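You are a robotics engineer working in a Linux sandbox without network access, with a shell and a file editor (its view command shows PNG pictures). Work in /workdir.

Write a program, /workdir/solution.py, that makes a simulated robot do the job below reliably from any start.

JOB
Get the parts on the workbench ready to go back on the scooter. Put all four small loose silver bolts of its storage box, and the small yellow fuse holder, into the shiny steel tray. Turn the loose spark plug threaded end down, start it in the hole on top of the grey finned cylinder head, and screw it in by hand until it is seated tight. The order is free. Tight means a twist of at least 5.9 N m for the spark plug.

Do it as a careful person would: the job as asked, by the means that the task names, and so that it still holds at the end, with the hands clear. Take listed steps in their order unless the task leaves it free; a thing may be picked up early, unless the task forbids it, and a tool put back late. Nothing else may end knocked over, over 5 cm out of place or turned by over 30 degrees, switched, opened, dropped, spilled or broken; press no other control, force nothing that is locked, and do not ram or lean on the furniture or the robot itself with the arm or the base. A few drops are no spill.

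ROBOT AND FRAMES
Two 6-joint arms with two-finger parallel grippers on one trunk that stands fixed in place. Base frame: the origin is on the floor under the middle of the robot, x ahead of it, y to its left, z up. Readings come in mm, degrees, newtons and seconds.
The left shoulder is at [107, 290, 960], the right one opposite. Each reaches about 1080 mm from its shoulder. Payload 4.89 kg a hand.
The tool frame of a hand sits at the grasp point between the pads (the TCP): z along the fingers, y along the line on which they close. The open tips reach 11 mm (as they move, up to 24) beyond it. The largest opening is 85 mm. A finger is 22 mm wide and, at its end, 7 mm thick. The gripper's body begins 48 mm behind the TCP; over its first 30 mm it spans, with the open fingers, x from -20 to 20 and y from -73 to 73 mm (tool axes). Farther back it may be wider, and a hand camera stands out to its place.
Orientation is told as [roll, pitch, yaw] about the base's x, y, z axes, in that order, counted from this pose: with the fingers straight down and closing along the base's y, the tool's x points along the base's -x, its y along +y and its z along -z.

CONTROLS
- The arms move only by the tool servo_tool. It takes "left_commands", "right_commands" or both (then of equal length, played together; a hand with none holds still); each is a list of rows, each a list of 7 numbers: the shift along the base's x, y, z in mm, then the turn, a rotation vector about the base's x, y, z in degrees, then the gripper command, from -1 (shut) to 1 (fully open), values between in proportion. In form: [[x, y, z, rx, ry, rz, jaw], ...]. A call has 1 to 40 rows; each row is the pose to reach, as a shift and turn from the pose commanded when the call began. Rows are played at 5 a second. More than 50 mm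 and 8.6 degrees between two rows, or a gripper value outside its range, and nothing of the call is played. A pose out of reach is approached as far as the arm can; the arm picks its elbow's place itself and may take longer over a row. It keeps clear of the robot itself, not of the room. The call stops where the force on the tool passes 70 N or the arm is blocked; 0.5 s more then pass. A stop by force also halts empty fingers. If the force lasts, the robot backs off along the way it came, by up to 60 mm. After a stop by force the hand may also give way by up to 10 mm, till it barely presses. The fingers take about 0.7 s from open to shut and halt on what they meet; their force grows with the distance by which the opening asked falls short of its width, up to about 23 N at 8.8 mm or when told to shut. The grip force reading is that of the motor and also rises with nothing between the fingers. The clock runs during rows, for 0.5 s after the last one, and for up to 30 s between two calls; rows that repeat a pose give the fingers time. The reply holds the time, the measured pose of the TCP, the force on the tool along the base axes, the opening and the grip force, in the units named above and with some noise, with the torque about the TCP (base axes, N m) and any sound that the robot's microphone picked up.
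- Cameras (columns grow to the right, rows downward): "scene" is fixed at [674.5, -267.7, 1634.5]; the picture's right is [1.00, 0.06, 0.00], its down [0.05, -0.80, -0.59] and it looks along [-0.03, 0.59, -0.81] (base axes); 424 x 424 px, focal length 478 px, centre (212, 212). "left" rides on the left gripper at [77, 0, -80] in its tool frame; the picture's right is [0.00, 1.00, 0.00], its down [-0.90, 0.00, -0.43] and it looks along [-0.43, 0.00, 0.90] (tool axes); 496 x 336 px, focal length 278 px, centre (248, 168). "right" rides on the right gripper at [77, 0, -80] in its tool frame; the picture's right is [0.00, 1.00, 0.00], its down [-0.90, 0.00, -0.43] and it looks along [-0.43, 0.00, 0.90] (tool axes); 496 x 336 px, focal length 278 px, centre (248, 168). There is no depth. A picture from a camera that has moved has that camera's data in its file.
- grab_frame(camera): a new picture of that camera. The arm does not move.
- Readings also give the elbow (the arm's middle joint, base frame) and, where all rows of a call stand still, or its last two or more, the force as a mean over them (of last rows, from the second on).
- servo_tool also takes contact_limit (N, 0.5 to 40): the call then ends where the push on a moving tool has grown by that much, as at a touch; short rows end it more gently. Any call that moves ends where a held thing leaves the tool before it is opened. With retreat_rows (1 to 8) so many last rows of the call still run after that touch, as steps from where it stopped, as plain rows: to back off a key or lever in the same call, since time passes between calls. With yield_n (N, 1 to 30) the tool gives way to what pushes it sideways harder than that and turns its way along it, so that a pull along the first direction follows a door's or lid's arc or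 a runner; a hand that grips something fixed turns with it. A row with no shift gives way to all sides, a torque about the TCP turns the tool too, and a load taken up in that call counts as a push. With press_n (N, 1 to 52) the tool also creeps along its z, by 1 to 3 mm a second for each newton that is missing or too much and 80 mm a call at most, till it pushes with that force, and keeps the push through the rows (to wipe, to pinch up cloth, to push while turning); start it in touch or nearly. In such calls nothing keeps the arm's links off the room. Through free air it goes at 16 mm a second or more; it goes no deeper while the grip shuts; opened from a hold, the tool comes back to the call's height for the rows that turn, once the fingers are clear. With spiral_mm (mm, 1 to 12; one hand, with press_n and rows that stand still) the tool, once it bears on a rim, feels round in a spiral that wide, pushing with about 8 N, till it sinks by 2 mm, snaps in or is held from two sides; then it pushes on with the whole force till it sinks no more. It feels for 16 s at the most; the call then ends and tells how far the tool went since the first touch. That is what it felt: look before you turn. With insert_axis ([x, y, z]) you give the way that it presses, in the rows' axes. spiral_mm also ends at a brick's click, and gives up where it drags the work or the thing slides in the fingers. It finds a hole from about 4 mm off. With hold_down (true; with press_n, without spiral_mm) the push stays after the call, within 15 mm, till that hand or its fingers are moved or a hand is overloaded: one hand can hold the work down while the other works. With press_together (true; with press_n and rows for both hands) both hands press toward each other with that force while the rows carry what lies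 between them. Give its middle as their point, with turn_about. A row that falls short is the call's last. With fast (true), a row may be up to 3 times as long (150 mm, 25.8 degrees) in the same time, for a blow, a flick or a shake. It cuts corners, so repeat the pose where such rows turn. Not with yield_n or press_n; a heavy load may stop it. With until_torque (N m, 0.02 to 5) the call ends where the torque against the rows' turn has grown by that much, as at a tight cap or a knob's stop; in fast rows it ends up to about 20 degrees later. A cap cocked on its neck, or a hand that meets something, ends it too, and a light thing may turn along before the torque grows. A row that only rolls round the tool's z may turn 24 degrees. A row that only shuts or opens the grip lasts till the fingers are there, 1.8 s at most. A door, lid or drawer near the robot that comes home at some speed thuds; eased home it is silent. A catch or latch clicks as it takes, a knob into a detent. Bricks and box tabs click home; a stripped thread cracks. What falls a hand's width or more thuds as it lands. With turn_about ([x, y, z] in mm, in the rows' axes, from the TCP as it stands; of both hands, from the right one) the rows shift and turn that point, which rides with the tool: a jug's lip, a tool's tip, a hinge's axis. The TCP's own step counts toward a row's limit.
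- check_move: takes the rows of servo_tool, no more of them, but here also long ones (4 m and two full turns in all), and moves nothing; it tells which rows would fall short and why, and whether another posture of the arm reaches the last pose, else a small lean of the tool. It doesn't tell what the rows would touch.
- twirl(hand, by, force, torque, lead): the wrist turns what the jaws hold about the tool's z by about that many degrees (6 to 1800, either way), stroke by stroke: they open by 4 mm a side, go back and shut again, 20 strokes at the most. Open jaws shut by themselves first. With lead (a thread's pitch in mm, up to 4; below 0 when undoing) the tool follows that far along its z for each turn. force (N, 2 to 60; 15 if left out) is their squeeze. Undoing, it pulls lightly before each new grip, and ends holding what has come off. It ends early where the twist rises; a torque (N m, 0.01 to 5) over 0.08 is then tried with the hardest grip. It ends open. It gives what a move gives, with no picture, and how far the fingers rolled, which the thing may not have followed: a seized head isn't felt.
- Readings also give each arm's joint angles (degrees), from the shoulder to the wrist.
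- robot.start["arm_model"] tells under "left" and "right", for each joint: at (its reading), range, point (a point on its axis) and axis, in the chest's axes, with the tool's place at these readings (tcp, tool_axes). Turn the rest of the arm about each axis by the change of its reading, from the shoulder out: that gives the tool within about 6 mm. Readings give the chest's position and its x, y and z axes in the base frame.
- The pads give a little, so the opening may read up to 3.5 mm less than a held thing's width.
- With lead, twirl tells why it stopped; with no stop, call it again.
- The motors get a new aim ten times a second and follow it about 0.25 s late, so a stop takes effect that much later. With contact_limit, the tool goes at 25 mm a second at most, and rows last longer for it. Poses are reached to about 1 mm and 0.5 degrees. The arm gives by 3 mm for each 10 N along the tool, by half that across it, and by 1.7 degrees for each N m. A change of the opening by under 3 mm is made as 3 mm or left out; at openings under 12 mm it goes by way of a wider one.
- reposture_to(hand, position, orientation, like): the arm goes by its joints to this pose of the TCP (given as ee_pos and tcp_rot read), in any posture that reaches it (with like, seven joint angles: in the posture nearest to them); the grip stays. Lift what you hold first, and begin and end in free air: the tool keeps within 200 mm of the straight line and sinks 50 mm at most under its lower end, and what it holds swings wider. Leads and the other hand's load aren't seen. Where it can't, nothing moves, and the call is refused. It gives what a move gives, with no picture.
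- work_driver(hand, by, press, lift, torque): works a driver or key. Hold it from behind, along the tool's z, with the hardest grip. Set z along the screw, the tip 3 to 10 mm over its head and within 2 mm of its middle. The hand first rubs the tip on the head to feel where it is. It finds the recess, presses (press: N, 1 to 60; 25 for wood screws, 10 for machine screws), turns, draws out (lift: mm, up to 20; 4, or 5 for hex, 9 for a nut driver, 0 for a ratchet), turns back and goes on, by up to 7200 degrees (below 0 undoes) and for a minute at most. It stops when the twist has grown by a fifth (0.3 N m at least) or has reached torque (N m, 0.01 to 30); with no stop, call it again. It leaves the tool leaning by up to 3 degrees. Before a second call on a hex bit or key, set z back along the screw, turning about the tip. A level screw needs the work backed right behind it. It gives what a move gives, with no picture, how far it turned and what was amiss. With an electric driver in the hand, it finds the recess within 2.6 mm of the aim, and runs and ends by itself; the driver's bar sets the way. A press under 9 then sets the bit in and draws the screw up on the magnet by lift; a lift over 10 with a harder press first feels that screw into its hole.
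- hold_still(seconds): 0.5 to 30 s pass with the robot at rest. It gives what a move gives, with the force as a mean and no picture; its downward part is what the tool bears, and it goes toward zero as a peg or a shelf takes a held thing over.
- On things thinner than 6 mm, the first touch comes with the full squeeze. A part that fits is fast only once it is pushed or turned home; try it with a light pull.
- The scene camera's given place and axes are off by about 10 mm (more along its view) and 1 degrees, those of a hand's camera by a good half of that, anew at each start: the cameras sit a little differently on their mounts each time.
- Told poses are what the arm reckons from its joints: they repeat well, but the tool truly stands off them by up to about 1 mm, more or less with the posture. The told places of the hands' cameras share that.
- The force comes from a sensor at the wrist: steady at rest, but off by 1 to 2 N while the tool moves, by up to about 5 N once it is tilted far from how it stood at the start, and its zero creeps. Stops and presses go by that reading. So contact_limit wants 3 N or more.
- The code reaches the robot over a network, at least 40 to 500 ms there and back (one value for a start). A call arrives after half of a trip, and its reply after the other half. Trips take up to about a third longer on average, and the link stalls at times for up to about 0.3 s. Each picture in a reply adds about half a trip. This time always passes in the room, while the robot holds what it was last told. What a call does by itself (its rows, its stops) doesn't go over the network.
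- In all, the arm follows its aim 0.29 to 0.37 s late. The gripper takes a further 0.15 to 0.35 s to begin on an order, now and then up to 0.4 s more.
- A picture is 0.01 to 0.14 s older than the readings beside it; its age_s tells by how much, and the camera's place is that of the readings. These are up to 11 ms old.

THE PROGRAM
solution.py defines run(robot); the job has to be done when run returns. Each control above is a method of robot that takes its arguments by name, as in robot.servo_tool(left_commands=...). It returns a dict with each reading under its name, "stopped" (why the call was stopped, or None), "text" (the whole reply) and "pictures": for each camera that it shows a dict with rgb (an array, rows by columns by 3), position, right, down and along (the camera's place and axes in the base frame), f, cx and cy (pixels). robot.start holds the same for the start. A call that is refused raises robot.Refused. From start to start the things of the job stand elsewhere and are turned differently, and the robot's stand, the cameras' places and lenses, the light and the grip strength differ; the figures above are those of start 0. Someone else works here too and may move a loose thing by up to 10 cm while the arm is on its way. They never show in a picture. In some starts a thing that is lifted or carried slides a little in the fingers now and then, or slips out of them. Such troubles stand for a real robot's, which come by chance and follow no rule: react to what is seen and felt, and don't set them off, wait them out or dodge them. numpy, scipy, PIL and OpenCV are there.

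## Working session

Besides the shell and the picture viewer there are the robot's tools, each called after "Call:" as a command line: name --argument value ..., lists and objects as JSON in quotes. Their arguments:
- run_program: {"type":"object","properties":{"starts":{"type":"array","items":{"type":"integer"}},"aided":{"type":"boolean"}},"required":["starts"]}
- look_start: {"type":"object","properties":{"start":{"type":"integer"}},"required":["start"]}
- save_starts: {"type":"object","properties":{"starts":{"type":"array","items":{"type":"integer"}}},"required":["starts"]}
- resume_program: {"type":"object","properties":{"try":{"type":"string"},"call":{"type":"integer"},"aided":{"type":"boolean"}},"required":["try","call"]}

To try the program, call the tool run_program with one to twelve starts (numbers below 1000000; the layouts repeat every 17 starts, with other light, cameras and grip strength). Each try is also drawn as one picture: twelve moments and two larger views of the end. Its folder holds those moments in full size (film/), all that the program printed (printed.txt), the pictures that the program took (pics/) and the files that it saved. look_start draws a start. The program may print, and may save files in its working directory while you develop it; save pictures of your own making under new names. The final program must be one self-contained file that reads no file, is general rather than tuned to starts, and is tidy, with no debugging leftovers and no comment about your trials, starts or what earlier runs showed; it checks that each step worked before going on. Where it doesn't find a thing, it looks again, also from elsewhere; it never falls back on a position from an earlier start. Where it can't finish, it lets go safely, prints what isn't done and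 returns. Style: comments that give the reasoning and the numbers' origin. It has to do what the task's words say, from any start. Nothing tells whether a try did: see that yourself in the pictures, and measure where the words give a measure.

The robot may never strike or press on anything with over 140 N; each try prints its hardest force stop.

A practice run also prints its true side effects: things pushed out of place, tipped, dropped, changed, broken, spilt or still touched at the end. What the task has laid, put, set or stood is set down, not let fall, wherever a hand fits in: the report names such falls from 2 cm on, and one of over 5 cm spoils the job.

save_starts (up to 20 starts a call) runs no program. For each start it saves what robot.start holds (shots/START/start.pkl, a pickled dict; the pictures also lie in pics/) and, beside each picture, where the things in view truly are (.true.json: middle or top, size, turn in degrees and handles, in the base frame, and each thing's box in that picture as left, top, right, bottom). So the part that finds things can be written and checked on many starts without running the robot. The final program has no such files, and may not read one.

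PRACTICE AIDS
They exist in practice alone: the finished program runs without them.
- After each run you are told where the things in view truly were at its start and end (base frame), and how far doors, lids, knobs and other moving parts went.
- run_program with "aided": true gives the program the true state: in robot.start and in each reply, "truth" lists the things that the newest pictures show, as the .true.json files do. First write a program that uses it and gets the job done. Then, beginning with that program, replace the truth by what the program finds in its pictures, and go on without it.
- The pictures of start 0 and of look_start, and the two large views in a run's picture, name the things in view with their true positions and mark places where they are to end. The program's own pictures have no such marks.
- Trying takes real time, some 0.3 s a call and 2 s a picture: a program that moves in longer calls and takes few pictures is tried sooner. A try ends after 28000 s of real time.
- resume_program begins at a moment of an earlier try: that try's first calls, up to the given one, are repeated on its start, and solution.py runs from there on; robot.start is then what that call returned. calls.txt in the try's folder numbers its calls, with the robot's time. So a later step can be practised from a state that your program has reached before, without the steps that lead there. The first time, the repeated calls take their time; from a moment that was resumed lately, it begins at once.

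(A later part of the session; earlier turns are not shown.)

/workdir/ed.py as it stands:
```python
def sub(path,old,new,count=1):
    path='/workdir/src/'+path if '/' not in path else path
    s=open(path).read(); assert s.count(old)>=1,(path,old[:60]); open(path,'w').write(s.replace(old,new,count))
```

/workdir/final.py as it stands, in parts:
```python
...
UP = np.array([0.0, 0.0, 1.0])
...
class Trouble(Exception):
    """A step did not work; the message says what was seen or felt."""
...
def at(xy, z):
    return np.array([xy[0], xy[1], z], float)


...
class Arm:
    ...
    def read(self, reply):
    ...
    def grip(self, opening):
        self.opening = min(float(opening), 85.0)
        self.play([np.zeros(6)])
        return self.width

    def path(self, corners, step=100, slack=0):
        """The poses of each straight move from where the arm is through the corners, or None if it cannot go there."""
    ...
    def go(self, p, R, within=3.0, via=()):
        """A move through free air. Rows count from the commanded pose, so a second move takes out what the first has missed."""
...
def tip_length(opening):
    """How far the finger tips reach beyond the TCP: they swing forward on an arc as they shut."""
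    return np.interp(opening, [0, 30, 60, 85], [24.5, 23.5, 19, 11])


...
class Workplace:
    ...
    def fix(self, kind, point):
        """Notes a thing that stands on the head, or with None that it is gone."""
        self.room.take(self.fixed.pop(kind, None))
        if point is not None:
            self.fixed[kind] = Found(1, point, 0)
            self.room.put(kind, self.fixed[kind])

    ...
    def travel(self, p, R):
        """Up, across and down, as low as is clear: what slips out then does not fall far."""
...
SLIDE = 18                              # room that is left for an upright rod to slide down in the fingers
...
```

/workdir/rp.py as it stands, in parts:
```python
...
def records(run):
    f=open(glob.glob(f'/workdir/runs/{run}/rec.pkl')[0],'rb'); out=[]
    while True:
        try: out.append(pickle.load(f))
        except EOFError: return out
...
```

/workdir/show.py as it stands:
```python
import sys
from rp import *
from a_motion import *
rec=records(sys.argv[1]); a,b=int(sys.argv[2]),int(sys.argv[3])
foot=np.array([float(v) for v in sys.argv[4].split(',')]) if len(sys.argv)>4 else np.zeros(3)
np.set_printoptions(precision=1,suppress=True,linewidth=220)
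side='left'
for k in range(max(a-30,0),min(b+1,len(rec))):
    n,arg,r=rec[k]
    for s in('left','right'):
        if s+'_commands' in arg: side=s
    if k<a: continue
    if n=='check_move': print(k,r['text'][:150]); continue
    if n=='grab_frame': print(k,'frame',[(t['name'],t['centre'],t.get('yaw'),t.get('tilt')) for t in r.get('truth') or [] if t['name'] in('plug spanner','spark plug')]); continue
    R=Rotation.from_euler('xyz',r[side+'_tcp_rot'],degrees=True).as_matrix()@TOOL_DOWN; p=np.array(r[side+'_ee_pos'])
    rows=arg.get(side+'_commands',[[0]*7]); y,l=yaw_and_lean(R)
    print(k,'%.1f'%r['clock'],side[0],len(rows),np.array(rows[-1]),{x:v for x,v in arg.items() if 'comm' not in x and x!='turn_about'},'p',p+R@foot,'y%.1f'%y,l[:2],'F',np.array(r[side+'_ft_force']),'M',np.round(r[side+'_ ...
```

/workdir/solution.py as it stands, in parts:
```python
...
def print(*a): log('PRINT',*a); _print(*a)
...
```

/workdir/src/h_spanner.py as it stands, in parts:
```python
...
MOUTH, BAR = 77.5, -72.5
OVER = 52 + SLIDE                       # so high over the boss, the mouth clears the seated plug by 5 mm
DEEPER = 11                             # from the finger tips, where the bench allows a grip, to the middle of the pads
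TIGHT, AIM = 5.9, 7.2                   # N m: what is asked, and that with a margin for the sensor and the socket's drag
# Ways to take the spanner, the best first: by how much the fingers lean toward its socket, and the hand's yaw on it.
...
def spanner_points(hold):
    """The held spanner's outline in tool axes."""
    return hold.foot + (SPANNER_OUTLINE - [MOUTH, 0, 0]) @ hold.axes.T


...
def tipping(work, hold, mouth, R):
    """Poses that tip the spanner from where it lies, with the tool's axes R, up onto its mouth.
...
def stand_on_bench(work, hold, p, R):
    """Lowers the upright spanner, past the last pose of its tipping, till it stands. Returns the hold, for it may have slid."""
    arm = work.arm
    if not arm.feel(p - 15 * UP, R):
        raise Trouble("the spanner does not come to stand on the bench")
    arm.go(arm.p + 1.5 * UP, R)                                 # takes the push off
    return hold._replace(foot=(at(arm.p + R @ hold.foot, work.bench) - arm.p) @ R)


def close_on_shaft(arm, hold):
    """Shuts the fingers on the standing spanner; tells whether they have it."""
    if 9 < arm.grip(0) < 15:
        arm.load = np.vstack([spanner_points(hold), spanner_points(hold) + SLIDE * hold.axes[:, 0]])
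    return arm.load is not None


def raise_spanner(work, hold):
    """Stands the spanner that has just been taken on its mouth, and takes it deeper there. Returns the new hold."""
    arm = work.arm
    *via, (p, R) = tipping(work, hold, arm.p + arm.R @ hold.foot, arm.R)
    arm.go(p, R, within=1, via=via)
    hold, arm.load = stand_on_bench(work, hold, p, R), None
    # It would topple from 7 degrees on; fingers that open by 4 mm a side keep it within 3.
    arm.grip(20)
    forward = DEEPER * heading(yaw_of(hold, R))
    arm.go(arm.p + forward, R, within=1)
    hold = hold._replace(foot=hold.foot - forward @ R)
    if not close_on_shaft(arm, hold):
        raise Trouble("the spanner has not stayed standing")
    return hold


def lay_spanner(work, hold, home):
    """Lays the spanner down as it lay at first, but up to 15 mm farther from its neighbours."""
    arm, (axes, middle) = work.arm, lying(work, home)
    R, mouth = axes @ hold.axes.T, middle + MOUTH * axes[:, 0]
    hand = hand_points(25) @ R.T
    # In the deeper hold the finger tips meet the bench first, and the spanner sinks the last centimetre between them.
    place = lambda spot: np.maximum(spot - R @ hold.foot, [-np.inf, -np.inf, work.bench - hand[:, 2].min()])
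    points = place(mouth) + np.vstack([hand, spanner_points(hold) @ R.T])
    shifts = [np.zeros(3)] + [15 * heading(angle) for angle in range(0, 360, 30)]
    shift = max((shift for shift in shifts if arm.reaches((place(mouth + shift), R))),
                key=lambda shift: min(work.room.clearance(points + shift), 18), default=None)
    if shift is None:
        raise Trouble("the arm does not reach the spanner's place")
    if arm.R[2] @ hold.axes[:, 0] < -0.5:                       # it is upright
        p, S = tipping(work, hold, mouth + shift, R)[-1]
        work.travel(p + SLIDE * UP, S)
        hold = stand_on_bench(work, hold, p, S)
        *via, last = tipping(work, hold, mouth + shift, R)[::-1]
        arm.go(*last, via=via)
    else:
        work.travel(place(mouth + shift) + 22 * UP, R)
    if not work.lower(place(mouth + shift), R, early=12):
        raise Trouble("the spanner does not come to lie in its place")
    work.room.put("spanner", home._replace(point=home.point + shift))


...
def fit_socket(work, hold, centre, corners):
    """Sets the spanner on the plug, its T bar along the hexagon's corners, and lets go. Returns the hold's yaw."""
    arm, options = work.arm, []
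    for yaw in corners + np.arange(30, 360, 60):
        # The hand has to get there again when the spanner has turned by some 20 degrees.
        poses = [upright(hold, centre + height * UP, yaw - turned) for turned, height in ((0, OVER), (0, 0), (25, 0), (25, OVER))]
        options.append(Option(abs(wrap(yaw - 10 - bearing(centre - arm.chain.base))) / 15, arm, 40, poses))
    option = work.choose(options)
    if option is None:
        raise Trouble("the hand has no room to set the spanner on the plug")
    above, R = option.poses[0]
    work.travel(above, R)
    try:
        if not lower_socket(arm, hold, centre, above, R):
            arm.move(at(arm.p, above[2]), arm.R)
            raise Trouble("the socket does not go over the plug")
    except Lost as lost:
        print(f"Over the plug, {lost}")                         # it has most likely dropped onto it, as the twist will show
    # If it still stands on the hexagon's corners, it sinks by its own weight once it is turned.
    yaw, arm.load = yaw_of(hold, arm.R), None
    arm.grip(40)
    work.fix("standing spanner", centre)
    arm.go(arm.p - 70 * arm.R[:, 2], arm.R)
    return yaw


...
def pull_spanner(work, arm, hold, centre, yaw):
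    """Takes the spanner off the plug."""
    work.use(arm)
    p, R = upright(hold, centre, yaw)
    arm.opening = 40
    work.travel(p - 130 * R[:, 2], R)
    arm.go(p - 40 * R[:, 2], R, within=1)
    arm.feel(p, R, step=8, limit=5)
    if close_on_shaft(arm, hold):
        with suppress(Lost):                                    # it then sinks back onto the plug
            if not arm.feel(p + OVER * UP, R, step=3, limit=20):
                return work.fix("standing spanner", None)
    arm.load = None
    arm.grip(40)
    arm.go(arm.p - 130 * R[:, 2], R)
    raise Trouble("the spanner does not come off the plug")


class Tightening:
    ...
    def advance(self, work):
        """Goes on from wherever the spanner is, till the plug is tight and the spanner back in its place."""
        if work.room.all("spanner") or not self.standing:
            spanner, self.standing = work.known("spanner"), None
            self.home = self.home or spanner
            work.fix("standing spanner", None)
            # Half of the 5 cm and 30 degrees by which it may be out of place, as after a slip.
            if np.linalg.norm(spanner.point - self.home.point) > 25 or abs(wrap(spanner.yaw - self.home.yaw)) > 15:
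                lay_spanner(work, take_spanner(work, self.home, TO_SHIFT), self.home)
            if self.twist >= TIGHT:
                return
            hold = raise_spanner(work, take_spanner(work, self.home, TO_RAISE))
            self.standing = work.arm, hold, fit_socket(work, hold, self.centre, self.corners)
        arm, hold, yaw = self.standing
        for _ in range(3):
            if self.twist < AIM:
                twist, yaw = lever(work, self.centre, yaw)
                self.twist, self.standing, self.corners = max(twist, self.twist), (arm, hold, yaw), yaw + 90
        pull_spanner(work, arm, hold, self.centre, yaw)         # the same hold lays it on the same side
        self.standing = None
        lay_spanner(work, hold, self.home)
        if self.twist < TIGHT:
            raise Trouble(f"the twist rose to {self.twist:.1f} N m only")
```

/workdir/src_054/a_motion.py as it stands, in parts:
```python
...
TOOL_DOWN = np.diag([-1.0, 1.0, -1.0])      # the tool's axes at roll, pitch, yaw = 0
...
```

```bash
cd /workdir; python show.py 055_start414 305 371
```

```text
305 568.9 l 1 [ 0.  0.  0.  0.  0.  0. -1.] {} p [734.  431.2 829.8] y-87.9 [14.6 28.2] F [-0.1  0.8  0.4] M [-0.09, -0.04, -0.01] w 11.6 
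306 569.9 l 1 [ 0.   0.   3.  -0.2  0.1  0.1 -1. ] {} p [733.7 431.3 831.5] y-87.3 [14.2 27.9] F [-0.8  0.9 -3. ] M [-0.12, -0.08, -0.07] w 11.6 
307 570.9 l 1 [ 0.  18.   0.   0.3 -0.1 -0.5 -1. ] {} p [733.7 449.5 833. ] y-87.9 [14.5 28.1] F [-1.   0.4 -2.9] M [-0.07, -0.1, -0.05] w 11.6 
308 every row is in reach
309 576.9 l 25 [  0.9 123.2  76.7 -94.3   0.7   0.   -1. ] {} p [734.6 572.6 909. ] y-75.3 [ 17.  -63.7] F [-0.9 -2.6 -1.8] M [0.35, -0.06, 0.21] w 11.6 
310 579.0 l 8 [  0.    0.1 -14.3  -0.4   0.1  -0.3  -1. ] {'contact_limit': 4} p [734.8 573.4 902.1] y-75.3 [ 16.8 -64.1] F [-1.6 -2.6  0.9] M [0.28, -0.04, 0.25] w 11.6 STOP
311 580.1 l 1 [0 0 0 0 0 0 0] {'seconds': 0.5} p [734.8 573.4 902.1] y-75.3 [ 16.8 -64.1] F [-1.8 -2.5  1.1] M [0.28, -0.05, 0.27] w 11.6 
312 581.1 l 1 [ 0.   0.   1.5  0.1 -0.  -0.2 -1. ] {} p [734.9 573.1 903.6] y-75.8 [ 16.2 -64.2] F [-1.4 -2.5 -1.9] M [0.33, -0.08, 0.27] w 11.6 
313 582.5 l 1 [ 0.   0.   0.   0.   0.   0.  -0.5] {} p [734.9 573.2 903.7] y-75.8 [ 16.4 -64.1] F [-1.2 -2.   1. ] M [0.23, -0.06, 0.21] w 20.4 
314 583.5 l 1 [ -0.1 -11.    0.   -0.   -0.    0.2  -0.5] {} p [734.4 562.  903.2] y-75.8 [ 16.4 -64.1] F [-1.  -2.   1.1] M [0.24, -0.05, 0.2] w 20.4 
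315 584.8 l 1 [ 0.  0.  0.  0.  0.  0. -1.] {} p [734.4 561.8 903.3] y-75.4 [ 16.8 -64.1] F [-1.2 -2.1  1. ] M [0.16, -0.11, 0.25] w 11.6 
316 every row is in reach
317 587.0 l 1 [ 0.  0. 30. -0. -0. -0. -1.] {} p [734.4 561.6 933.1] y-75.3 [ 16.8 -63.9] F [-1.8 -2.3 -2.6] M [0.18, -0.14, 0.29] w 11.6 
318 593.0 l 26 [ -93.  -399.1  160.2    0.    -0.2   99.9   -1. ] {} p [ 641.1  162.8 1093.8] y24.2 [60.5 27.5] F [-1.   0.3 -3.8] M [0.0, -0.15, -0.08] w 11.6 
319 594.0 l 1 [  0.3  -0.3 -22.2  -0.2   0.2   0.3  -1. ] {} p [ 641.4  162.4 1071.5] y24.7 [60.2 28. ] F [-1.1  0.3 -3.3] M [-0.01, -0.1, -0.05] w 11.6 
320 595.1 l 2 [ 0.   0.1  0.1 -0.2  0.1 -0.2 -1. ] {} p [ 641.7  162.9 1072. ] y24.5 [60.3 27.2] F [-1.3  0.  -3.3] M [-0.01, -0.12, -0.04] w 11.6 
321 599.9 l 26 [ -0.3  -0.4 -76.4   0.3   0.    0.3  -1. ] {'contact_limit': 4} p [ 641.7  162.2 1017.5] y24.5 [60.  27.7] F [-0.9  0.1 -3. ] M [-0.01, -0.08, -0.03] w 11.6 STOP
322 601.1 l 1 [0 0 0 0 0 0 0] {'seconds': 0.5} p [ 641.7  162.2 1017.8] y24.6 [60.  27.7] F [-0.8  0.2 -3.1] M [-0.01, -0.07, -0.05] w 11.6 
323 602.1 l 1 [ 0.  0.  3.  0.  0.  0. -1.] {} p [ 642.   162.3 1020.2] y24.6 [60.  27.7] F [-1.  -0.1 -3.8] M [0.03, -0.15, -0.03] w 11.6 
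324 603.4 l 3 [ 2.1 -4.5  0.   0.   0.   0.  -1. ] {} p [ 642.8  160.4 1020.2] y24.1 [59.8 28.3] F [-4.2  5.8 -3.7] M [0.43, 0.1, -0.04] w 11.6 
325 604.8 l 3 [-4.2  9.1 -0.   0.   0.   0.  -1. ] {} p [ 639.1  166.5 1020.5] y24.6 [60.  27.7] F [-1.  -0.1 -3.9] M [0.04, -0.18, -0.02] w 11.6 
326 606.2 l 3 [ 2.1 -4.5  0.   0.   0.   0.  -1. ] {} p [ 641.5  162.5 1020.4] y24.6 [60.  27.7] F [-1.2  0.5 -3.6] M [-0.02, -0.13, -0.11] w 11.6 
327 607.5 l 1 [ 0.   0.   0.   0.   0.   0.  -0.1] {} p [ 641.4  162.5 1020.4] y24.6 [60.  27.7] F [-0.6  0.2 -0.7] M [0.02, -0.14, -0.04] w 40.0 
328 608.7 l 2 [-58.1 -26.8  28.4  -0.   -0.   -0.   -0.1] {} p [ 583.   136.  1048.6] y24.6 [60.1 27.7] F [-0.9  0.4 -1.2] M [0.03, -0.21, -0.07] w 40.0 
329 every row is in reach
330 611.2 l 2 [ 0.  0. 70. -0.  0. -0.  1.] {} p [ 583.2  135.8 1118.8] y24.6 [60.1 27.8] F [-0.9  0.4 -1. ] M [0.03, -0.19, -0.08] w 85.3 
331 614.6 l 13 [ 66.7  33.9  -0.2 -42.8  51.4  26.5   1. ] {} p [ 649.8  169.6 1119.2] y54.4 [-0.1  0.1] F [-1.  -0.3  0.7] M [0.03, -0.12, 0.01] w 85.3 
332 615.6 l 1 [  0.1   0.1 -27.8  -0.1  -0.1   0.2   1. ] {} p [ 649.9  169.6 1091.2] y54.4 [-0.1  0.1] F [-0.9  0.   0.6] M [0.0, -0.11, 0.03] w 85.3 
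333 616.6 l 1 [ 0.   0.1  0.2 -0.1 -0.1  0.2  1. ] {} p [ 649.9  169.6 1091.2] y54.9 [-0.1  0.1] F [-0.9 -0.2  0.1] M [0.03, -0.1, 0.03] w 85.3 
334 619.2 l 9 [  0.    0.1 -44.8  -0.1  -0.1  -0.3   1. ] {'contact_limit': 4} p [ 650.2  170.  1045.8] y54.5 [ 0.1 -0.3] F [-0.5 -0.3  1.1] M [0.03, -0.04, 0.04] w 85.3 
335 620.3 l 1 [0 0 0 0 0 0 0] {'seconds': 0.5} p [ 650.2  170.  1046. ] y54.5 [ 0.1 -0.3] F [-0.5 -0.3  1.2] M [0.03, -0.04, 0.04] w 85.3 
336 621.9 l 4 [ 0.  0.  0.  0.  0. -6.  1.] {} p [ 650.2  170.  1046. ] y48.4 [ 0.2 -0.3] F [-0.6 -0.6  0.8] M [0.08, -0.07, 0.02] w 85.3 
337 623.5 l 4 [ 0.  0.  0.  0.  0. -6.  1.] {} p [ 650.2  170.  1046.1] y42.5 [ 0.1 -0.3] F [-0.8 -0.2  0.4] M [0.01, -0.1, 0.03] w 85.3 
338 625.0 l 4 [ 0.  0.  0.  0.  0. -6.  1.] {} p [ 650.1  170.  1046.1] y36.4 [ 0.1 -0.3] F [-0.3 -0.5  0.8] M [0.07, -0.01, 0.03] w 85.3 
339 626.6 l 4 [ 0.  0.  0.  0.  0. -6.  1.] {} p [ 650.1  169.9 1046.1] y30.7 [ 0.1 -0.3] F [-0.6 -0.4  0.9] M [0.04, -0.04, 0.04] w 85.3 
340 628.2 l 4 [ 0.  0.  0.  0.  0. -6.  1.] {} p [ 649.9  169.9 1046.2] y25.9 [ 0.  -0.3] F [-1.5 -0.6  0.8] M [0.01, -0.1, 0.73] w 85.3 
341 629.7 l 4 [ 0.  0.  0.  0.  0. -6.  1.] {} p [ 649.9  170.  1046.3] y22.7 [ 0.  -0.3] F [-0.9 -1.5  0.5] M [0.01, -0.05, 2.56] w 85.3 
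342 631.3 l 4 [ 0.  0.  0.  0.  0. -6.  1.] {} p [ 649.9  170.  1046.3] y19.5 [ 0.  -0.4] F [-0.9 -2.5  0.3] M [0.05, -0.02, 4.1] w 85.3 
343 632.9 l 4 [ 0.   0.   0.   0.   0.  -5.2  1. ] {} p [ 649.9  170.1 1046.3] y16.1 [-0.1 -0.4] F [-1.8 -4.1  0.4] M [0.09, -0.07, 6.42] w 85.3 
344 634.5 l 4 [ 0.   0.   0.   0.   0.  -1.4  1. ] {} p [ 649.9  170.1 1046.3] y14.9 [-0.1 -0.4] F [-1.6 -4.8  0.2] M [0.09, -0.02, 7.16] w 85.3 
345 636.0 l 4 [ 0.   0.   0.   0.   0.  -0.8  1. ] {} p [ 649.9  170.1 1046.3] y13.9 [-0.1 -0.4] F [-1.9 -5.2  0.6] M [0.08, -0.05, 7.79] w 85.3 
346 638.6 l 9 [ 0.  0.  0.  0.  0. 27.  1.] {} p [ 649.8  169.9 1046.3] y32.0 [ 0.1 -0.3] F [-0.4  0.   0.9] M [-0.02, -0.04, 0.01] w 85.3 
347 640.1 l 3 [ 0.1 -0.2 45.1  0.3  0.1 22.6  1. ] {} p [ 649.9  169.9 1091. ] y54.8 [-0.1  0.1] F [-0.4 -0.3  0.2] M [0.03, -0.04, 0.0] w 85.3 
348 642.0 l 1 [ 0.   0.  33.   0.   0.   0.  -0.1] {} p [ 650.   169.8 1124.3] y54.7 [0.1 0. ] F [-0.8 -0.3  0.1] M [0.03, -0.09, 0.01] w 40.5 
349 645.5 l 14 [-127.7  -23.5   -0.3   35.9  -57.4  -40.4   -0.1] {} p [ 522.3  146.2 1123.8] y8.9 [65.4 10.7] F [-0.5 -0.5 -0.9] M [0.04, -0.18, 0.07] w 40.5 
350 646.7 l 2 [ -0.    0.1 -69.8  -0.2   0.   -0.1  -0.1] {} p [ 522.5  146.1 1054.7] y9.3 [65.4 10.4] F [-1.2 -0.8 -0.9] M [0.05, -0.22, 0.11] w 40.5 
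351 648.1 l 3 [ 81.1  13.2 -37.    0.3   0.   -0.1  -0.1] {} p [ 604.2  159.2 1016.6] y8.6 [65.1 10.1] F [-1.  -0.4 -0.5] M [0.01, -0.18, 0.05] w 40.5 
352 649.1 l 1 [-0.6  0.1  1.1 -0.1 -0.3  0.3 -0.1] {} p [ 602.8  159.4 1017.8] y9.1 [65.5 10.6] F [-0.7 -0.6 -0.5] M [0.02, -0.14, 0.09] w 40.5 
353 651.5 l 6 [ 37.    5.7 -16.2  -0.1   0.2  -0.2  -0.1] {'contact_limit': 5} p [ 640.   165.  1001.9] y8.8 [65.6 10.3] F [-1.  -0.4 -0.7] M [0.01, -0.2, 0.06] w 40.5 
354 653.1 l 1 [ 0.  0.  0.  0.  0.  0. -1.] {} p [ 639.8  166.1 1001.8] y8.6 [65.4 10.6] F [-1.   2.2 -0.8] M [0.31, -0.21, 0.16] w 11.6 
355 658.7 l 24 [-0.  -1.  69.8 -0.5  0.   0.  -1. ] {'contact_limit': 20} p [ 640.   164.  1072.1] y9.1 [65.3 10. ] F [-0.6 -0.7 -4.2] M [0.05, -0.21, 0.08] w 11.6 
356 every row is in reach
357 661.4 l 1 [ 0.   0.  17.5  0.   0.  -0.  -1. ] {} p [ 639.9  164.1 1088.6] y9.2 [65.2 10.1] F [-0.6 -0.2 -3.9] M [0.02, -0.16, 0.02] w 11.6 
358 666.7 l 22 [  82.5  386.8 -149.     0.3   -0.5  -84.3   -1. ] {} p [722.2 551.  940.1] y-75.3 [ 17.  -64.1] F [-1.7 -2.5 -2.2] M [0.25, -0.1, 0.28] w 11.6 
359 667.6 l 1 [  0.2  -0.1 -10.5   0.1   0.   -0.1  -1. ] {} p [722.5 550.6 929.7] y-75.4 [ 16.9 -64.1] F [-1.7 -2.4 -1.4] M [0.34, -0.07, 0.3] w 11.6 
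360 671.5 l 17 [ -0.1   0.3 -33.1   0.1   0.    0.   -1. ] {'contact_limit': 4} p [722.9 551.3 903.8] y-75.4 [ 16.9 -64.2] F [-1.3 -2.5  1.5] M [0.13, -0.08, 0.26] w 11.6 STOP
361 672.7 l 1 [0 0 0 0 0 0 0] {'seconds': 0.5} p [722.9 551.3 903.8] y-75.4 [ 16.9 -64.2] F [-1.  -2.8  1.2] M [0.16, -0.06, 0.23] w 11.6 
362 673.7 l 1 [ 0.   0.   1.5  0.2  0.1  0.  -1. ] {} p [722.9 551.2 905.1] y-75.4 [ 16.8 -64. ] F [-1.4 -2.4 -2. ] M [0.26, -0.08, 0.26] w 11.6 
363 every row is in reach
364 679.7 l 25 [  -1.3 -115.   -67.9   94.4   -0.7    0.1   -1. ] {} p [721.6 435.7 837.5] y-87.9 [14.9 28.3] F [-0.7  0.9 -3.3] M [-0.11, -0.05, -0.05] w 11.6 
365 680.7 l 1 [-0.   0.5  1.1 -0.1  0.3  0.1 -1. ] {'contact_limit': 4} p [721.9 436.9 837.9] y-87.5 [14.2 28.4] F [-0.8  0.7 -3.1] M [-0.08, -0.07, -0.05] w 11.6 
366 682.9 l 7 [ -0.3  -0.7 -13.3  -0.1  -0.3  -0.4  -1. ] {'contact_limit': 4} p [721.2 436.4 828.5] y-87.9 [14.7 28.2] F [-0.8  0.2 -2.2] M [-0.11, -0.04, -0.03] w 11.6 STOP
367 684.1 l 1 [0 0 0 0 0 0 0] {'seconds': 0.5} p [721.3 436.6 828.5] y-87.9 [14.7 28.2] F [-0.8  0.8 -2.8] M [-0.13, -0.04, -0.05] w 11.6 
368 685.1 l 1 [ 0.   0.   1.5 -0.   0.1  0.  -1. ] {} p [721.3 435.9 829.9] y-87.9 [14.7 28.2] F [-0.7  0.9 -3. ] M [-0.14, -0.04, -0.06] w 11.6 
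369 686.6 l 1 [ 0.   0.   0.   0.   0.   0.  -0.4] {} p [721.4 435.9 830.1] y-87.9 [14.7 28.2] F [-0.6  0.4  0.7] M [-0.06, -0.06, -0.05] w 24.8 
370 687.6 l 1 [ 0.   0.  45.  -0.   0.1  0.  -0.4] {} p [720.5 436.3 875. ] y-87.9 [14.7 28.2] F [-0.9  0.8 -0.1] M [-0.09, -0.09, -0.07] w 24.8 
371 every row is in reach
```

```bash
cd /workdir; cat > sptrue.py <<'EOF'
"""true pose of the spanner in the tool's axes, call by call"""
import sys
from rp import *
from a_motion import *
np.set_printoptions(precision=1,suppress=True,linewidth=220)
rec=records(sys.argv[1]); name=sys.argv[4] if len(sys.argv)>4 else 'plug spanner'
for k in range(int(sys.argv[2]),min(len(rec),int(sys.argv[3])+1)):
    n,arg,r=rec[k]
    if 'left_ee_pos' not in r: continue
    R=Rotation.from_euler('xyz',r['left_tcp_rot'],degrees=True).as_matrix()@TOOL_DOWN; p=np.array(r['left_ee_pos'])
    for t in r.get('truth') or []:
        if t['name']==name: print(k,r['clock'],p,'w',r['left_grip_width'],t['centre'],'in tool',(np.array(t['centre'])-p)@R,'yaw',t['yaw'],'tilt',t['tilt'])
EOF
python sptrue.py 055_start409 279 301; python sptrue.py 055_start414 304 371
```

```text
279 589.1 [833.5 332.  829.3] w 14.7 [840.0, 357.0, 811.0] in tool [13.1  0.9 28.8] yaw 0.0 tilt 94
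280 590.6 [833.6 331.9 829.5] w 11.5 [839.0, 357.0, 811.0] in tool [13.2 -0.3 28.7] yaw 0.0 tilt 94
281 591.8 [833.7 332.1 831.5] w 11.5 [839.0, 358.0, 813.0] in tool [14.  -0.4 29.1] yaw 0.0 tilt 94
282 592.9 [841.8 348.2 832.1] w 11.5 [848.0, 373.0, 813.0] in tool [12.6  0.4 29.3] yaw 0.0 tilt 94
284 599.4 [843.3 471.6 909. ] w 11.5 [850.0, 446.0, 883.0] in tool [13.2  0.  34.7] yaw 1.0 tilt 2
285 601.4 [843.3 472.1 903.6] w 11.5 [850.0, 446.0, 878.0] in tool [12.7 -0.2 34.9] yaw 1.0 tilt 1
286 602.8 [843.3 472.1 903.6] w 11.5 [850.0, 446.0, 878.0] in tool [12.7 -0.2 34.9] yaw 1.0 tilt 2
287 603.9 [843.2 471.8 904.4] w 11.5 [850.0, 446.0, 879.0] in tool [12.6  0.1 34.6] yaw 1.0 tilt 1
288 605.4 [843.3 472.  904.6] w 19.9 [850.0, 445.0, 877.0] in tool [14.1 -0.4 36.6] yaw 1.0 tilt 0
289 606.6 [842.7 461.2 905.2] w 19.9 [850.0, 445.0, 877.0] in tool [18.8  3.  27.4] yaw 1.0 tilt 0
290 608.3 [843.  461.  905.2] w 11.5 [848.0, 444.0, 878.0] in tool [17.8  0.5 27.2] yaw 1.0 tilt 0
292 611.6 [ 843.1  461.3 1034.4] w 11.5 [846.0, 449.0, 971.0] in tool [52.9 -0.3 37.1] yaw 4.0 tilt 6
293 617.5 [ 739.5   64.7 1085.3] w 12.8 [749.0, 74.0, 1023.0] in tool [52.   2.7 36.7] yaw 104.0 tilt 8
294 618.7 [ 740.6   63.  1077. ] w 13.7 [749.0, 73.0, 1015.0] in tool [52.7  5.6 34.8] yaw 103.0 tilt 10
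295 620.0 [ 740.3   62.2 1076.7] w 14.1 [749.0, 72.0, 1015.0] in tool [52.1  6.  35. ] yaw 105.0 tilt 10
296 621.2 [ 741.5   63.  1074.7] w 14.1 [749.0, 72.0, 1015.0] in tool [50.7  5.6 33.2] yaw 106.0 tilt 10
297 622.5 [ 740.8   62.4 1072.7] w 13.7 [749.0, 72.0, 1015.0] in tool [48.4  5.7 33.4] yaw 109.0 tilt 11
298 624.4 [ 740.9   60.1 1054.8] w 0.0 [805.0, 229.0, 876.0] in tool [109.1 132.9 187.2] yaw 89.0 tilt 139
299 626.1 [ 740.8   60.1 1054.8] w 39.9 [766.0, 238.0, 821.0] in tool [171.9 157.6 180.5] yaw 91.0 tilt 102
300 627.5 [ 682.1   35.7 1083.2] w 39.9 [766.0, 238.0, 821.0] in tool [171.7 157.2 250. ] yaw 91.0 tilt 102
304 567.5 [733.9 431.2 830.2] w 15.5 [740.0, 457.0, 811.0] in tool [13.4  0.2 29.9] yaw 0.0 tilt 94
305 568.9 [734.  431.2 829.8] w 11.6 [739.0, 457.0, 811.0] in tool [13.7 -0.8 29.3] yaw 0.0 tilt 94
306 569.9 [733.7 431.3 831.5] w 11.6 [739.0, 457.0, 812.0] in tool [13.4 -0.3 29.8] yaw 0.0 tilt 93
307 570.9 [733.7 449.5 833. ] w 11.6 [739.0, 475.0, 814.0] in tool [13.4 -0.5 29.3] yaw 0.0 tilt 94
309 576.9 [734.6 572.6 909. ] w 11.6 [740.0, 552.0, 884.0] in tool [14.1 -0.2 29.6] yaw 0.0 tilt 0
310 579.0 [734.8 573.4 902.1] w 11.6 [740.0, 553.0, 878.0] in tool [13.6 -0.2 29. ] yaw 0.0 tilt 1
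311 580.1 [734.8 573.4 902.1] w 11.6 [740.0, 553.0, 878.0] in tool [13.6 -0.2 29. ] yaw 0.0 tilt 1
312 581.1 [734.9 573.1 903.6] w 11.6 [740.0, 553.0, 879.0] in tool [14.1 -0.  28.9] yaw 0.0 tilt 1
313 582.5 [734.9 573.2 903.7] w 20.4 [739.0, 552.0, 877.0] in tool [15.7 -1.3 30.5] yaw 0.0 tilt 0
314 583.5 [734.4 562.  903.2] w 20.4 [740.0, 552.0, 877.0] in tool [19.5  2.9 20.7] yaw 0.0 tilt 0
315 584.8 [734.4 561.8 903.3] w 11.6 [737.0, 551.0, 877.0] in tool [19.6 -0.3 20.7] yaw 0.0 tilt 0
317 587.0 [734.4 561.6 933.1] w 11.6 [737.0, 551.0, 907.0] in tool [19.4 -0.2 20.6] yaw 0.0 tilt 0
318 593.0 [ 641.1  162.8 1093.8] w 11.6 [652.0, 168.0, 1063.0] in tool [23.4  0.1 23.4] yaw 101.0 tilt 0
319 594.0 [ 641.4  162.4 1071.5] w 11.6 [652.0, 168.0, 1041.0] in tool [23.2  0.5 23.2] yaw 101.0 tilt 0
320 595.1 [ 641.7  162.9 1072. ] w 11.6 [652.0, 168.0, 1041.0] in tool [23.7  0.5 23.1] yaw 101.0 tilt 1
321 599.9 [ 641.7  162.2 1017.5] w 11.6 [652.0, 167.0, 987.0] in tool [23.3 -0.  22.7] yaw 101.0 tilt 1
322 601.1 [ 641.7  162.2 1017.8] w 11.6 [652.0, 167.0, 987.0] in tool [23.6 -0.  22.9] yaw 101.0 tilt 1
323 602.1 [ 642.   162.3 1020.2] w 11.6 [652.0, 167.0, 989.0] in tool [24.   0.  22.7] yaw 101.0 tilt 1
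324 603.4 [ 642.8  160.4 1020.2] w 11.6 [653.0, 166.0, 989.0] in tool [23.8  0.2 23.2] yaw 101.0 tilt 2
325 604.8 [ 639.1  166.5 1020.5] w 11.6 [649.0, 172.0, 990.0] in tool [23.3  0.8 22.7] yaw 101.0 tilt 1
326 606.2 [ 641.5  162.5 1020.4] w 11.6 [652.0, 168.0, 989.0] in tool [23.9  0.5 23.5] yaw 101.0 tilt 1
327 607.5 [ 641.4  162.5 1020.4] w 40.0 [651.0, 171.0, 976.0] in tool [35.6  3.6 29.2] yaw 100.0 tilt 1
328 608.7 [ 583.   136.  1048.6] w 40.0 [650.0, 170.0, 975.0] in tool [37.1  2.7 98.4] yaw 100.0 tilt 0
330 611.2 [ 583.2  135.8 1118.8] w 85.3 [650.0, 170.0, 975.0] in tool [101.3   2.6 126.6] yaw 100.0 tilt 0
331 614.6 [ 649.8  169.6 1119.2] w 85.3 [650.0, 170.0, 975.0] in tool [ -0.4  -0.2 144.2] yaw 100.0 tilt 0
332 615.6 [ 649.9  169.6 1091.2] w 85.3 [650.0, 170.0, 975.0] in tool [ -0.4  -0.1 116.2] yaw 100.0 tilt 0
333 616.6 [ 649.9  169.6 1091.2] w 85.3 [650.0, 170.0, 975.0] in tool [ -0.4  -0.1 116.2] yaw 100.0 tilt 0
334 619.2 [ 650.2  170.  1045.8] w 85.3 [650.0, 170.0, 975.0] in tool [-0.1  0.5 70.8] yaw 100.0 tilt 0
335 620.3 [ 650.2  170.  1046. ] w 85.3 [650.0, 170.0, 975.0] in tool [-0.1  0.5 71. ] yaw 100.0 tilt 0
336 621.9 [ 650.2  170.  1046. ] w 85.3 [650.0, 170.0, 975.0] in tool [ 0.   0.5 71. ] yaw 100.0 tilt 0
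337 623.5 [ 650.2  170.  1046.1] w 85.3 [650.0, 170.0, 975.0] in tool [ 0.   0.5 71.1] yaw 100.0 tilt 0
338 625.0 [ 650.1  170.  1046.1] w 85.3 [650.0, 170.0, 975.0] in tool [-0.   0.4 71.1] yaw 100.0 tilt 0
339 626.6 [ 650.1  169.9 1046.1] w 85.3 [650.0, 170.0, 975.0] in tool [-0.1  0.5 71.1] yaw 100.0 tilt 0
340 628.2 [ 649.9  169.9 1046.2] w 85.3 [650.0, 170.0, 975.0] in tool [-0.3  0.4 71.2] yaw 95.0 tilt 0
341 629.7 [ 649.9  170.  1046.3] w 85.3 [650.0, 170.0, 975.0] in tool [-0.2  0.3 71.3] yaw 92.0 tilt 0
342 631.3 [ 649.9  170.  1046.3] w 85.3 [650.0, 170.0, 975.0] in tool [-0.2  0.5 71.3] yaw 89.0 tilt 0
343 632.9 [ 649.9  170.1 1046.3] w 85.3 [650.0, 170.0, 975.0] in tool [-0.3  0.4 71.3] yaw 86.0 tilt 0
344 634.5 [ 649.9  170.1 1046.3] w 85.3 [650.0, 170.0, 975.0] in tool [-0.3  0.4 71.3] yaw 85.0 tilt 0
345 636.0 [ 649.9  170.1 1046.3] w 85.3 [650.0, 170.0, 975.0] in tool [-0.3  0.4 71.3] yaw 84.0 tilt 0
346 638.6 [ 649.8  169.9 1046.3] w 85.3 [650.0, 170.0, 975.0] in tool [-0.3  0.4 71.3] yaw 86.0 tilt 0
347 640.1 [ 649.9  169.9 1091. ] w 85.3 [650.0, 170.0, 975.0] in tool [ -0.1  -0.2 116. ] yaw 86.0 tilt 0
348 642.0 [ 650.   169.8 1124.3] w 40.5 [650.0, 170.0, 975.0] in tool [  0.1   0.4 149.3] yaw 86.0 tilt 0
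349 645.5 [ 522.3  146.2 1123.8] w 40.5 [650.0, 170.0, 975.0] in tool [ 84.1   2.4 178.7] yaw 86.0 tilt 0
350 646.7 [ 522.5  146.1 1054.7] w 40.5 [650.0, 170.0, 975.0] in tool [ 20.6   3.7 150.8] yaw 86.0 tilt 0
351 648.1 [ 604.2  159.2 1016.6] w 40.5 [650.0, 170.0, 975.0] in tool [18.8  3.5 59.8] yaw 86.0 tilt 0
352 649.1 [ 602.8  159.4 1017.8] w 40.5 [650.0, 170.0, 975.0] in tool [19.9  2.8 61.4] yaw 86.0 tilt 0
353 651.5 [ 640.   165.  1001.9] w 40.5 [650.0, 170.0, 975.0] in tool [20.4  3.3 20.5] yaw 86.0 tilt 0
354 653.1 [ 639.8  166.1 1001.8] w 11.6 [651.0, 169.0, 976.0] in tool [19.   0.9 20.9] yaw 88.0 tilt 1
355 658.7 [ 640.   164.  1072.1] w 11.6 [651.0, 166.0, 1046.0] in tool [19.3  0.5 20.8] yaw 88.0 tilt 1
357 661.4 [ 639.9  164.1 1088.6] w 11.6 [650.0, 166.0, 1062.0] in tool [20.1  0.5 20.2] yaw 88.0 tilt 1
358 666.7 [722.2 551.  940.1] w 11.6 [725.0, 541.0, 914.0] in tool [19.7  0.1 20. ] yaw 3.0 tilt 0
359 667.6 [722.5 550.6 929.7] w 11.6 [725.0, 540.0, 904.0] in tool [19.2 -0.3 20.3] yaw 3.0 tilt 0
360 671.5 [722.9 551.3 903.8] w 11.6 [726.0, 541.0, 877.0] in tool [20.3  0.4 20.6] yaw 3.0 tilt 0
361 672.7 [722.9 551.3 903.8] w 11.6 [726.0, 541.0, 877.0] in tool [20.3  0.3 20.6] yaw 3.0 tilt 0
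362 673.7 [722.9 551.2 905.1] w 11.6 [726.0, 541.0, 879.0] in tool [19.6  0.3 20.3] yaw 3.0 tilt 1
364 679.7 [721.6 435.7 837.5] w 11.6 [725.0, 463.0, 829.0] in tool [19.8  0.2 20.9] yaw -1.0 tilt 95
365 680.7 [721.9 436.9 837.9] w 11.6 [725.0, 464.0, 829.0] in tool [19.5  0.1 21.1] yaw 0.0 tilt 95
366 682.9 [721.2 436.4 828.5] w 11.6 [724.0, 464.0, 820.0] in tool [20.2 -0.3 20.8] yaw -1.0 tilt 95
367 684.1 [721.3 436.6 828.5] w 11.6 [724.0, 464.0, 820.0] in tool [20.  -0.4 20.7] yaw -1.0 tilt 95
368 685.1 [721.3 435.9 829.9] w 11.6 [724.0, 463.0, 821.0] in tool [19.6 -0.5 20.9] yaw -1.0 tilt 95
369 686.6 [721.4 435.9 830.1] w 24.8 [727.0, 464.0, 811.0] in tool [15.5 -0.4 30.7] yaw -1.0 tilt 94
370 687.6 [720.5 436.3 875. ] w 24.8 [727.0, 464.0, 811.0] in tool [ -5.5 -11.3  68.9] yaw -1.0 tilt 94
```

```bash
cd /workdir; cat > /tmp/e3.py <<'EOF'
import sys; sys.path.insert(0,'/workdir')
from ed import sub
F='h_spanner.py'
sub(F,'''OVER = 52 + SLIDE                       # so high over the boss, the mouth clears the seated plug by 5 mm
DEEPER = 11                             # from the finger tips, where the bench allows a grip, to the middle of the pads
''','''PLAY = 8                                # the room between the fingers and the T bar over them, while the spanner is carried
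OVER = 55 + PLAY                        # so high over the boss, the mouth clears the seated plug by 8 mm
''')
sub(F,'''spanner_points(hold) + SLIDE * hold.axes[:, 0]])''','''spanner_points(hold) + PLAY * hold.axes[:, 0]])''')
old=open('/workdir/src/'+F).read()
a=old.index('def raise_spanner'); b=old.index('def lay_spanner')
sub(F,old[a:b],'''def raise_spanner(work, hold):
    """Stands the spanner that has just been taken on its mouth, and takes it anew there. Returns the new hold.

    The bench allowed only the finger tips to grip. Deep between the pads and under its T bar, it cannot slide out.
    """
    arm = work.arm
    *via, (p, R) = tipping(work, hold, arm.p + arm.R @ hold.foot, arm.R)
    arm.go(p, R, within=1, via=via)
    mouth, arm.load = stand_on_bench(work, hold, p, R), None
    # It would topple from 7 degrees on; fingers that open by 4 mm a side keep it within 3.
    arm.grip(20)
    # The shaft is to cross the pads 13 mm behind their tips. The T bar's radius and half a slanted finger make 17 mm.
    hold = hold._replace(foot=[0, 0, tip_length(12) - 13] + (MOUTH - BAR - 17 - PLAY) * hold.axes[:, 0])
    arm.go(mouth - R @ hold.foot, R, within=1)
    if not close_on_shaft(arm, hold):
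        raise Trouble("the spanner has not stayed standing")
    return hold


''')
sub(F,'''till it stands. Returns the hold, for it may have slid."""''','''till it stands. Returns its mouth's place."""''')
sub(F,'''    return hold._replace(foot=(at(arm.p + R @ hold.foot, work.bench) - arm.p) @ R)
''','''    return at(arm.p + R @ hold.foot, work.bench)
''')
sub(F,'''        p, S = tipping(work, hold, mouth + shift, R)[-1]
        work.travel(p + SLIDE * UP, S)
        hold = stand_on_bench(work, hold, p, S)
        *via, last = tipping(work, hold, mouth + shift, R)[::-1]
        arm.go(*last, via=via)
''','''        *via, last = tipping(work, hold._replace(foot=hold.foot + PLAY * hold.axes[:, 0]), mouth + shift, R)[::-1]
        work.travel(*via[0])
        arm.go(*last, via=via[1:])
''')
sub(F,'''    arm.grip(40)
    work.fix("standing spanner", centre)
    arm.go(arm.p - 70 * arm.R[:, 2], arm.R)
''','''    arm.grip(34)
    work.fix("standing spanner", centre)
    low = at(arm.p, above[2] - OVER)                            # under the T bar, however far that sinks
    arm.go(low - 70 * arm.R[:, 2], arm.R, via=[(low, arm.R)])
''')
sub(F,'''    arm.opening = 40
    work.travel(p - 130''','''    arm.opening = 34
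    work.travel(p - 130''')
sub(F,'''    arm.grip(40)
    arm.go(arm.p - 130 * R[:, 2], R)
''','''    arm.grip(34)
    arm.go(p - 130 * R[:, 2], R, via=[(at(arm.p, p[2]), R)])
''')
sub(F,'''        pull_spanner(work, arm, hold, self.centre, yaw)         # the same''','''        if self.twist < 0.5:
            self.standing = None
            raise Trouble("the fingers meet no spanner on the plug")
        pull_spanner(work, arm, hold, self.centre, yaw)         # the same''')
EOF
python /tmp/e3.py; sed -n 55,215p src/h_spanner.py
```

```text
def tipping(work, hold, mouth, R):
    """Poses that tip the spanner from where it lies, with the tool's axes R, up onto its mouth.

    The mouth stays 8 mm over its place, so the spanner, should it slip out, falls back to where it lay.
    """
    arm, axis, options = work.arm, hold.axes[:, 0], []
    pitch = unit(np.cross(UP, R @ axis)) * np.degrees(np.arccos(-R[2] @ axis))
    points = np.vstack([hand_points(arm.width), spanner_points(hold)])
    for off in 0, 20, -20, 40, -40, 60, -60:
        # The wrist may need a turn about the upright. That comes late, when the T bar is clear of its neighbours.
        turns = [turn(off * s ** 2 * UP) @ turn(pitch * s) @ R for s in np.linspace(0, 1, 13)]
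        poses = [(at(mouth - Rk @ hold.foot, work.bench + 8 - (points @ Rk[2]).min()), Rk) for Rk in turns]
        options.append(Option(abs(off) / 10, arm, arm.width, poses))
    option = work.choose(options)
    if option is None:
        raise Trouble("the arm cannot tip the spanner about its mouth")
    return option.poses


def stand_on_bench(work, hold, p, R):
    """Lowers the upright spanner, past the last pose of its tipping, till it stands. Returns its mouth's place."""
    arm = work.arm
    if not arm.feel(p - 15 * UP, R):
        raise Trouble("the spanner does not come to stand on the bench")
    arm.go(arm.p + 1.5 * UP, R)                                 # takes the push off
    return at(arm.p + R @ hold.foot, work.bench)


def close_on_shaft(arm, hold):
    """Shuts the fingers on the standing spanner; tells whether they have it."""
    if 9 < arm.grip(0) < 15:
        arm.load = np.vstack([spanner_points(hold), spanner_points(hold) + PLAY * hold.axes[:, 0]])
    return arm.load is not None


def raise_spanner(work, hold):
    """Stands the spanner that has just been taken on its mouth, and takes it anew there. Returns the new hold.

    The bench allowed only the finger tips to grip. Deep between the pads and under its T bar, it cannot slide out.
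    """
    arm = work.arm
    *via, (p, R) = tipping(work, hold, arm.p + arm.R @ hold.foot, arm.R)
    arm.go(p, R, within=1, via=via)
    mouth, arm.load = stand_on_bench(work, hold, p, R), None
    # It would topple from 7 degrees on; fingers that open by 4 mm a side keep it within 3.
    arm.grip(20)
    # The shaft is to cross the pads 13 mm behind their tips. The T bar's radius and half a slanted finger make 17 mm.
    hold = hold._replace(foot=[0, 0, tip_length(12) - 13] + (MOUTH - BAR - 17 - PLAY) * hold.axes[:, 0])
    arm.go(mouth - R @ hold.foot, R, within=1)
    if not close_on_shaft(arm, hold):
        raise Trouble("the spanner has not stayed standing")
    return hold


def lay_spanner(work, hold, home):
    """Lays the spanner down as it lay at first, but up to 15 mm farther from its neighbours."""
    arm, (axes, middle) = work.arm, lying(work, home)
    R, mouth = axes @ hold.axes.T, middle + MOUTH * axes[:, 0]
    hand = hand_points(25) @ R.T
    # In the deeper hold the finger tips meet the bench first, and the spanner sinks the last centimetre between them.
    place = lambda spot: np.maximum(spot - R @ hold.foot, [-np.inf, -np.inf, work.bench - hand[:, 2].min()])
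    points = place(mouth) + np.vstack([hand, spanner_points(hold) @ R.T])
    shifts = [np.zeros(3)] + [15 * heading(angle) for angle in range(0, 360, 30)]
    shift = max((shift for shift in shifts if arm.reaches((place(mouth + shift), R))),
                key=lambda shift: min(work.room.clearance(points + shift), 18), default=None)
    if shift is None:
        raise Trouble("the arm does not reach the spanner's place")
    if arm.R[2] @ hold.axes[:, 0] < -0.5:                       # it is upright
        *via, last = tipping(work, hold._replace(foot=hold.foot + PLAY * hold.axes[:, 0]), mouth + shift, R)[::-1]
        work.travel(*via[0])
        arm.go(*last, via=via[1:])
    else:
        work.travel(place(mouth + shift) + 22 * UP, R)
    if not work.lower(place(mouth + shift), R, early=12):
        raise Trouble("the spanner does not come to lie in its place")
    work.room.put("spanner", home._replace(point=home.point + shift))


def lower_socket(arm, hold, centre, above, R):
    """Feels the socket's way down from the pose above the plug; tells whether it is over the hexagon."""
    mouth = lambda: (arm.p + arm.R @ hold.foot - centre)[2]
    # The mouth may land on the terminal, 47 mm over the boss, or on the ceramic, 39 to 34, which it passes from 3 mm off.
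    # From the collar down, 17, it is guided. The pads centre it, so it can be off only in the direction of their lean.
    for off in 0, 4, -4, 8, -8, 12, -12:
        spot = above + off * heading(yaw_of(hold, R))
        arm.go(spot, R, within=0.7, via=[(at(arm.p, above[2]), R)])
        arm.feel(spot - (OVER + 6) * UP, R, step=3)
        if mouth() < 32:
            break
    # Over the plug, and not beside it, the socket is held from both sides.
    arm.play([[0, 0, 3, 0, 0, 0]])
    across, forces = unit(np.cross(arm.R[:, 2], UP)), []
    for shift in 5, -10, 5:
        arm.play([np.r_[shift * across, 0, 0, 0]] * 3)
        forces.append(arm.force @ across)
    return mouth() < 35 and forces[1] - forces[0] > 1.8


def fit_socket(work, hold, centre, corners):
    """Sets the spanner on the plug, its T bar along the hexagon's corners, and lets go. Returns the hold's yaw."""
    arm, options = work.arm, []
    for yaw in corners + np.arange(30, 360, 60):
        # The hand has to get there again when the spanner has turned by some 20 degrees.
        poses = [upright(hold, centre + height * UP, yaw - turned) for turned, height in ((0, OVER), (0, 0), (25, 0), (25, OVER))]
        options.append(Option(abs(wrap(yaw - 10 - bearing(centre - arm.chain.base))) / 15, arm, 40, poses))
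    option = work.choose(options)
    if option is None:
        raise Trouble("the hand has no room to set the spanner on the plug")
    above, R = option.poses[0]
    work.travel(above, R)
    try:
        if not lower_socket(arm, hold, centre, above, R):
            arm.move(at(arm.p, above[2]), arm.R)
            raise Trouble("the socket does not go over the plug")
    except Lost as lost:
        print(f"Over the plug, {lost}")                         # it has most likely dropped onto it, as the twist will show
    # If it still stands on the hexagon's corners, it sinks by its own weight once it is turned.
    yaw, arm.load = yaw_of(hold, arm.R), None
    arm.grip(34)
    work.fix("standing spanner", centre)
    low = at(arm.p, above[2] - OVER)                            # under the T bar, however far that sinks
    arm.go(low - 70 * arm.R[:, 2], arm.R, via=[(low, arm.R)])
    return yaw


def lever(work, centre, yaw):
    """Turns the T bar with the flanks of the open fingers, as a pure couple. Returns the twist and the spanner's new yaw."""
    middle, options = centre + (MOUTH - BAR - 2) * UP, []
    for arm, lean, back in product(work.arms, (0, 6, 12), (0, 180)):
        # The fingers start 45 degrees off the bar and meet it at 20; the plug is tight some 15 degrees later.
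        R = attitude(yaw + back + 45, lean * heading(bearing(centre - arm.chain.base) + 30))
        poses = [(middle + 45 * UP, R), (middle + 45 * UP, turn(-85 * UP) @ R)]
        options.append(Option(lean + np.linalg.norm(centre - arm.chain.base) / 100, arm, 85, poses))
    option = work.choose(options)
    if option is None:
        raise Trouble("no arm reaches the spanner's T bar")
    arm, (above, R) = option.arm, option.poses[0]
    arm.opening = 85
    work.travel(above, R)
    arm.go(above, R, within=1)
    if arm.feel(middle, R, step=5):
        arm.go(above, R)
        raise Trouble("the fingers do not get past the T bar")
    arm.rest()
    free, twist, asked = arm.moment[2], 0.0, 0
    while twist < AIM and asked < 80:
        # Arm and seat together take up at most 0.6 N m for each degree that is asked.
        step = np.clip((AIM - twist) / 0.6, 0.8, 6)
        if arm.play([[0, 0, 0, 0, 0, -step / 2]] + [[0, 0, 0, 0, 0, -step]] * 3):
            break
        twist, asked = arm.moment[2] - free, asked + step
    yaw += min(wrap(bearing(arm.R[:, 1]) - bearing(R[:, 1])) + 25, 0)
    arm.play([[0, 0, 0, 0, 0, 3 * k] for k in range(1, 10)])
    arm.move(above, R)
    return twist, yaw


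def pull_spanner(work, arm, hold, centre, yaw):
    """Takes the spanner off the plug."""
```

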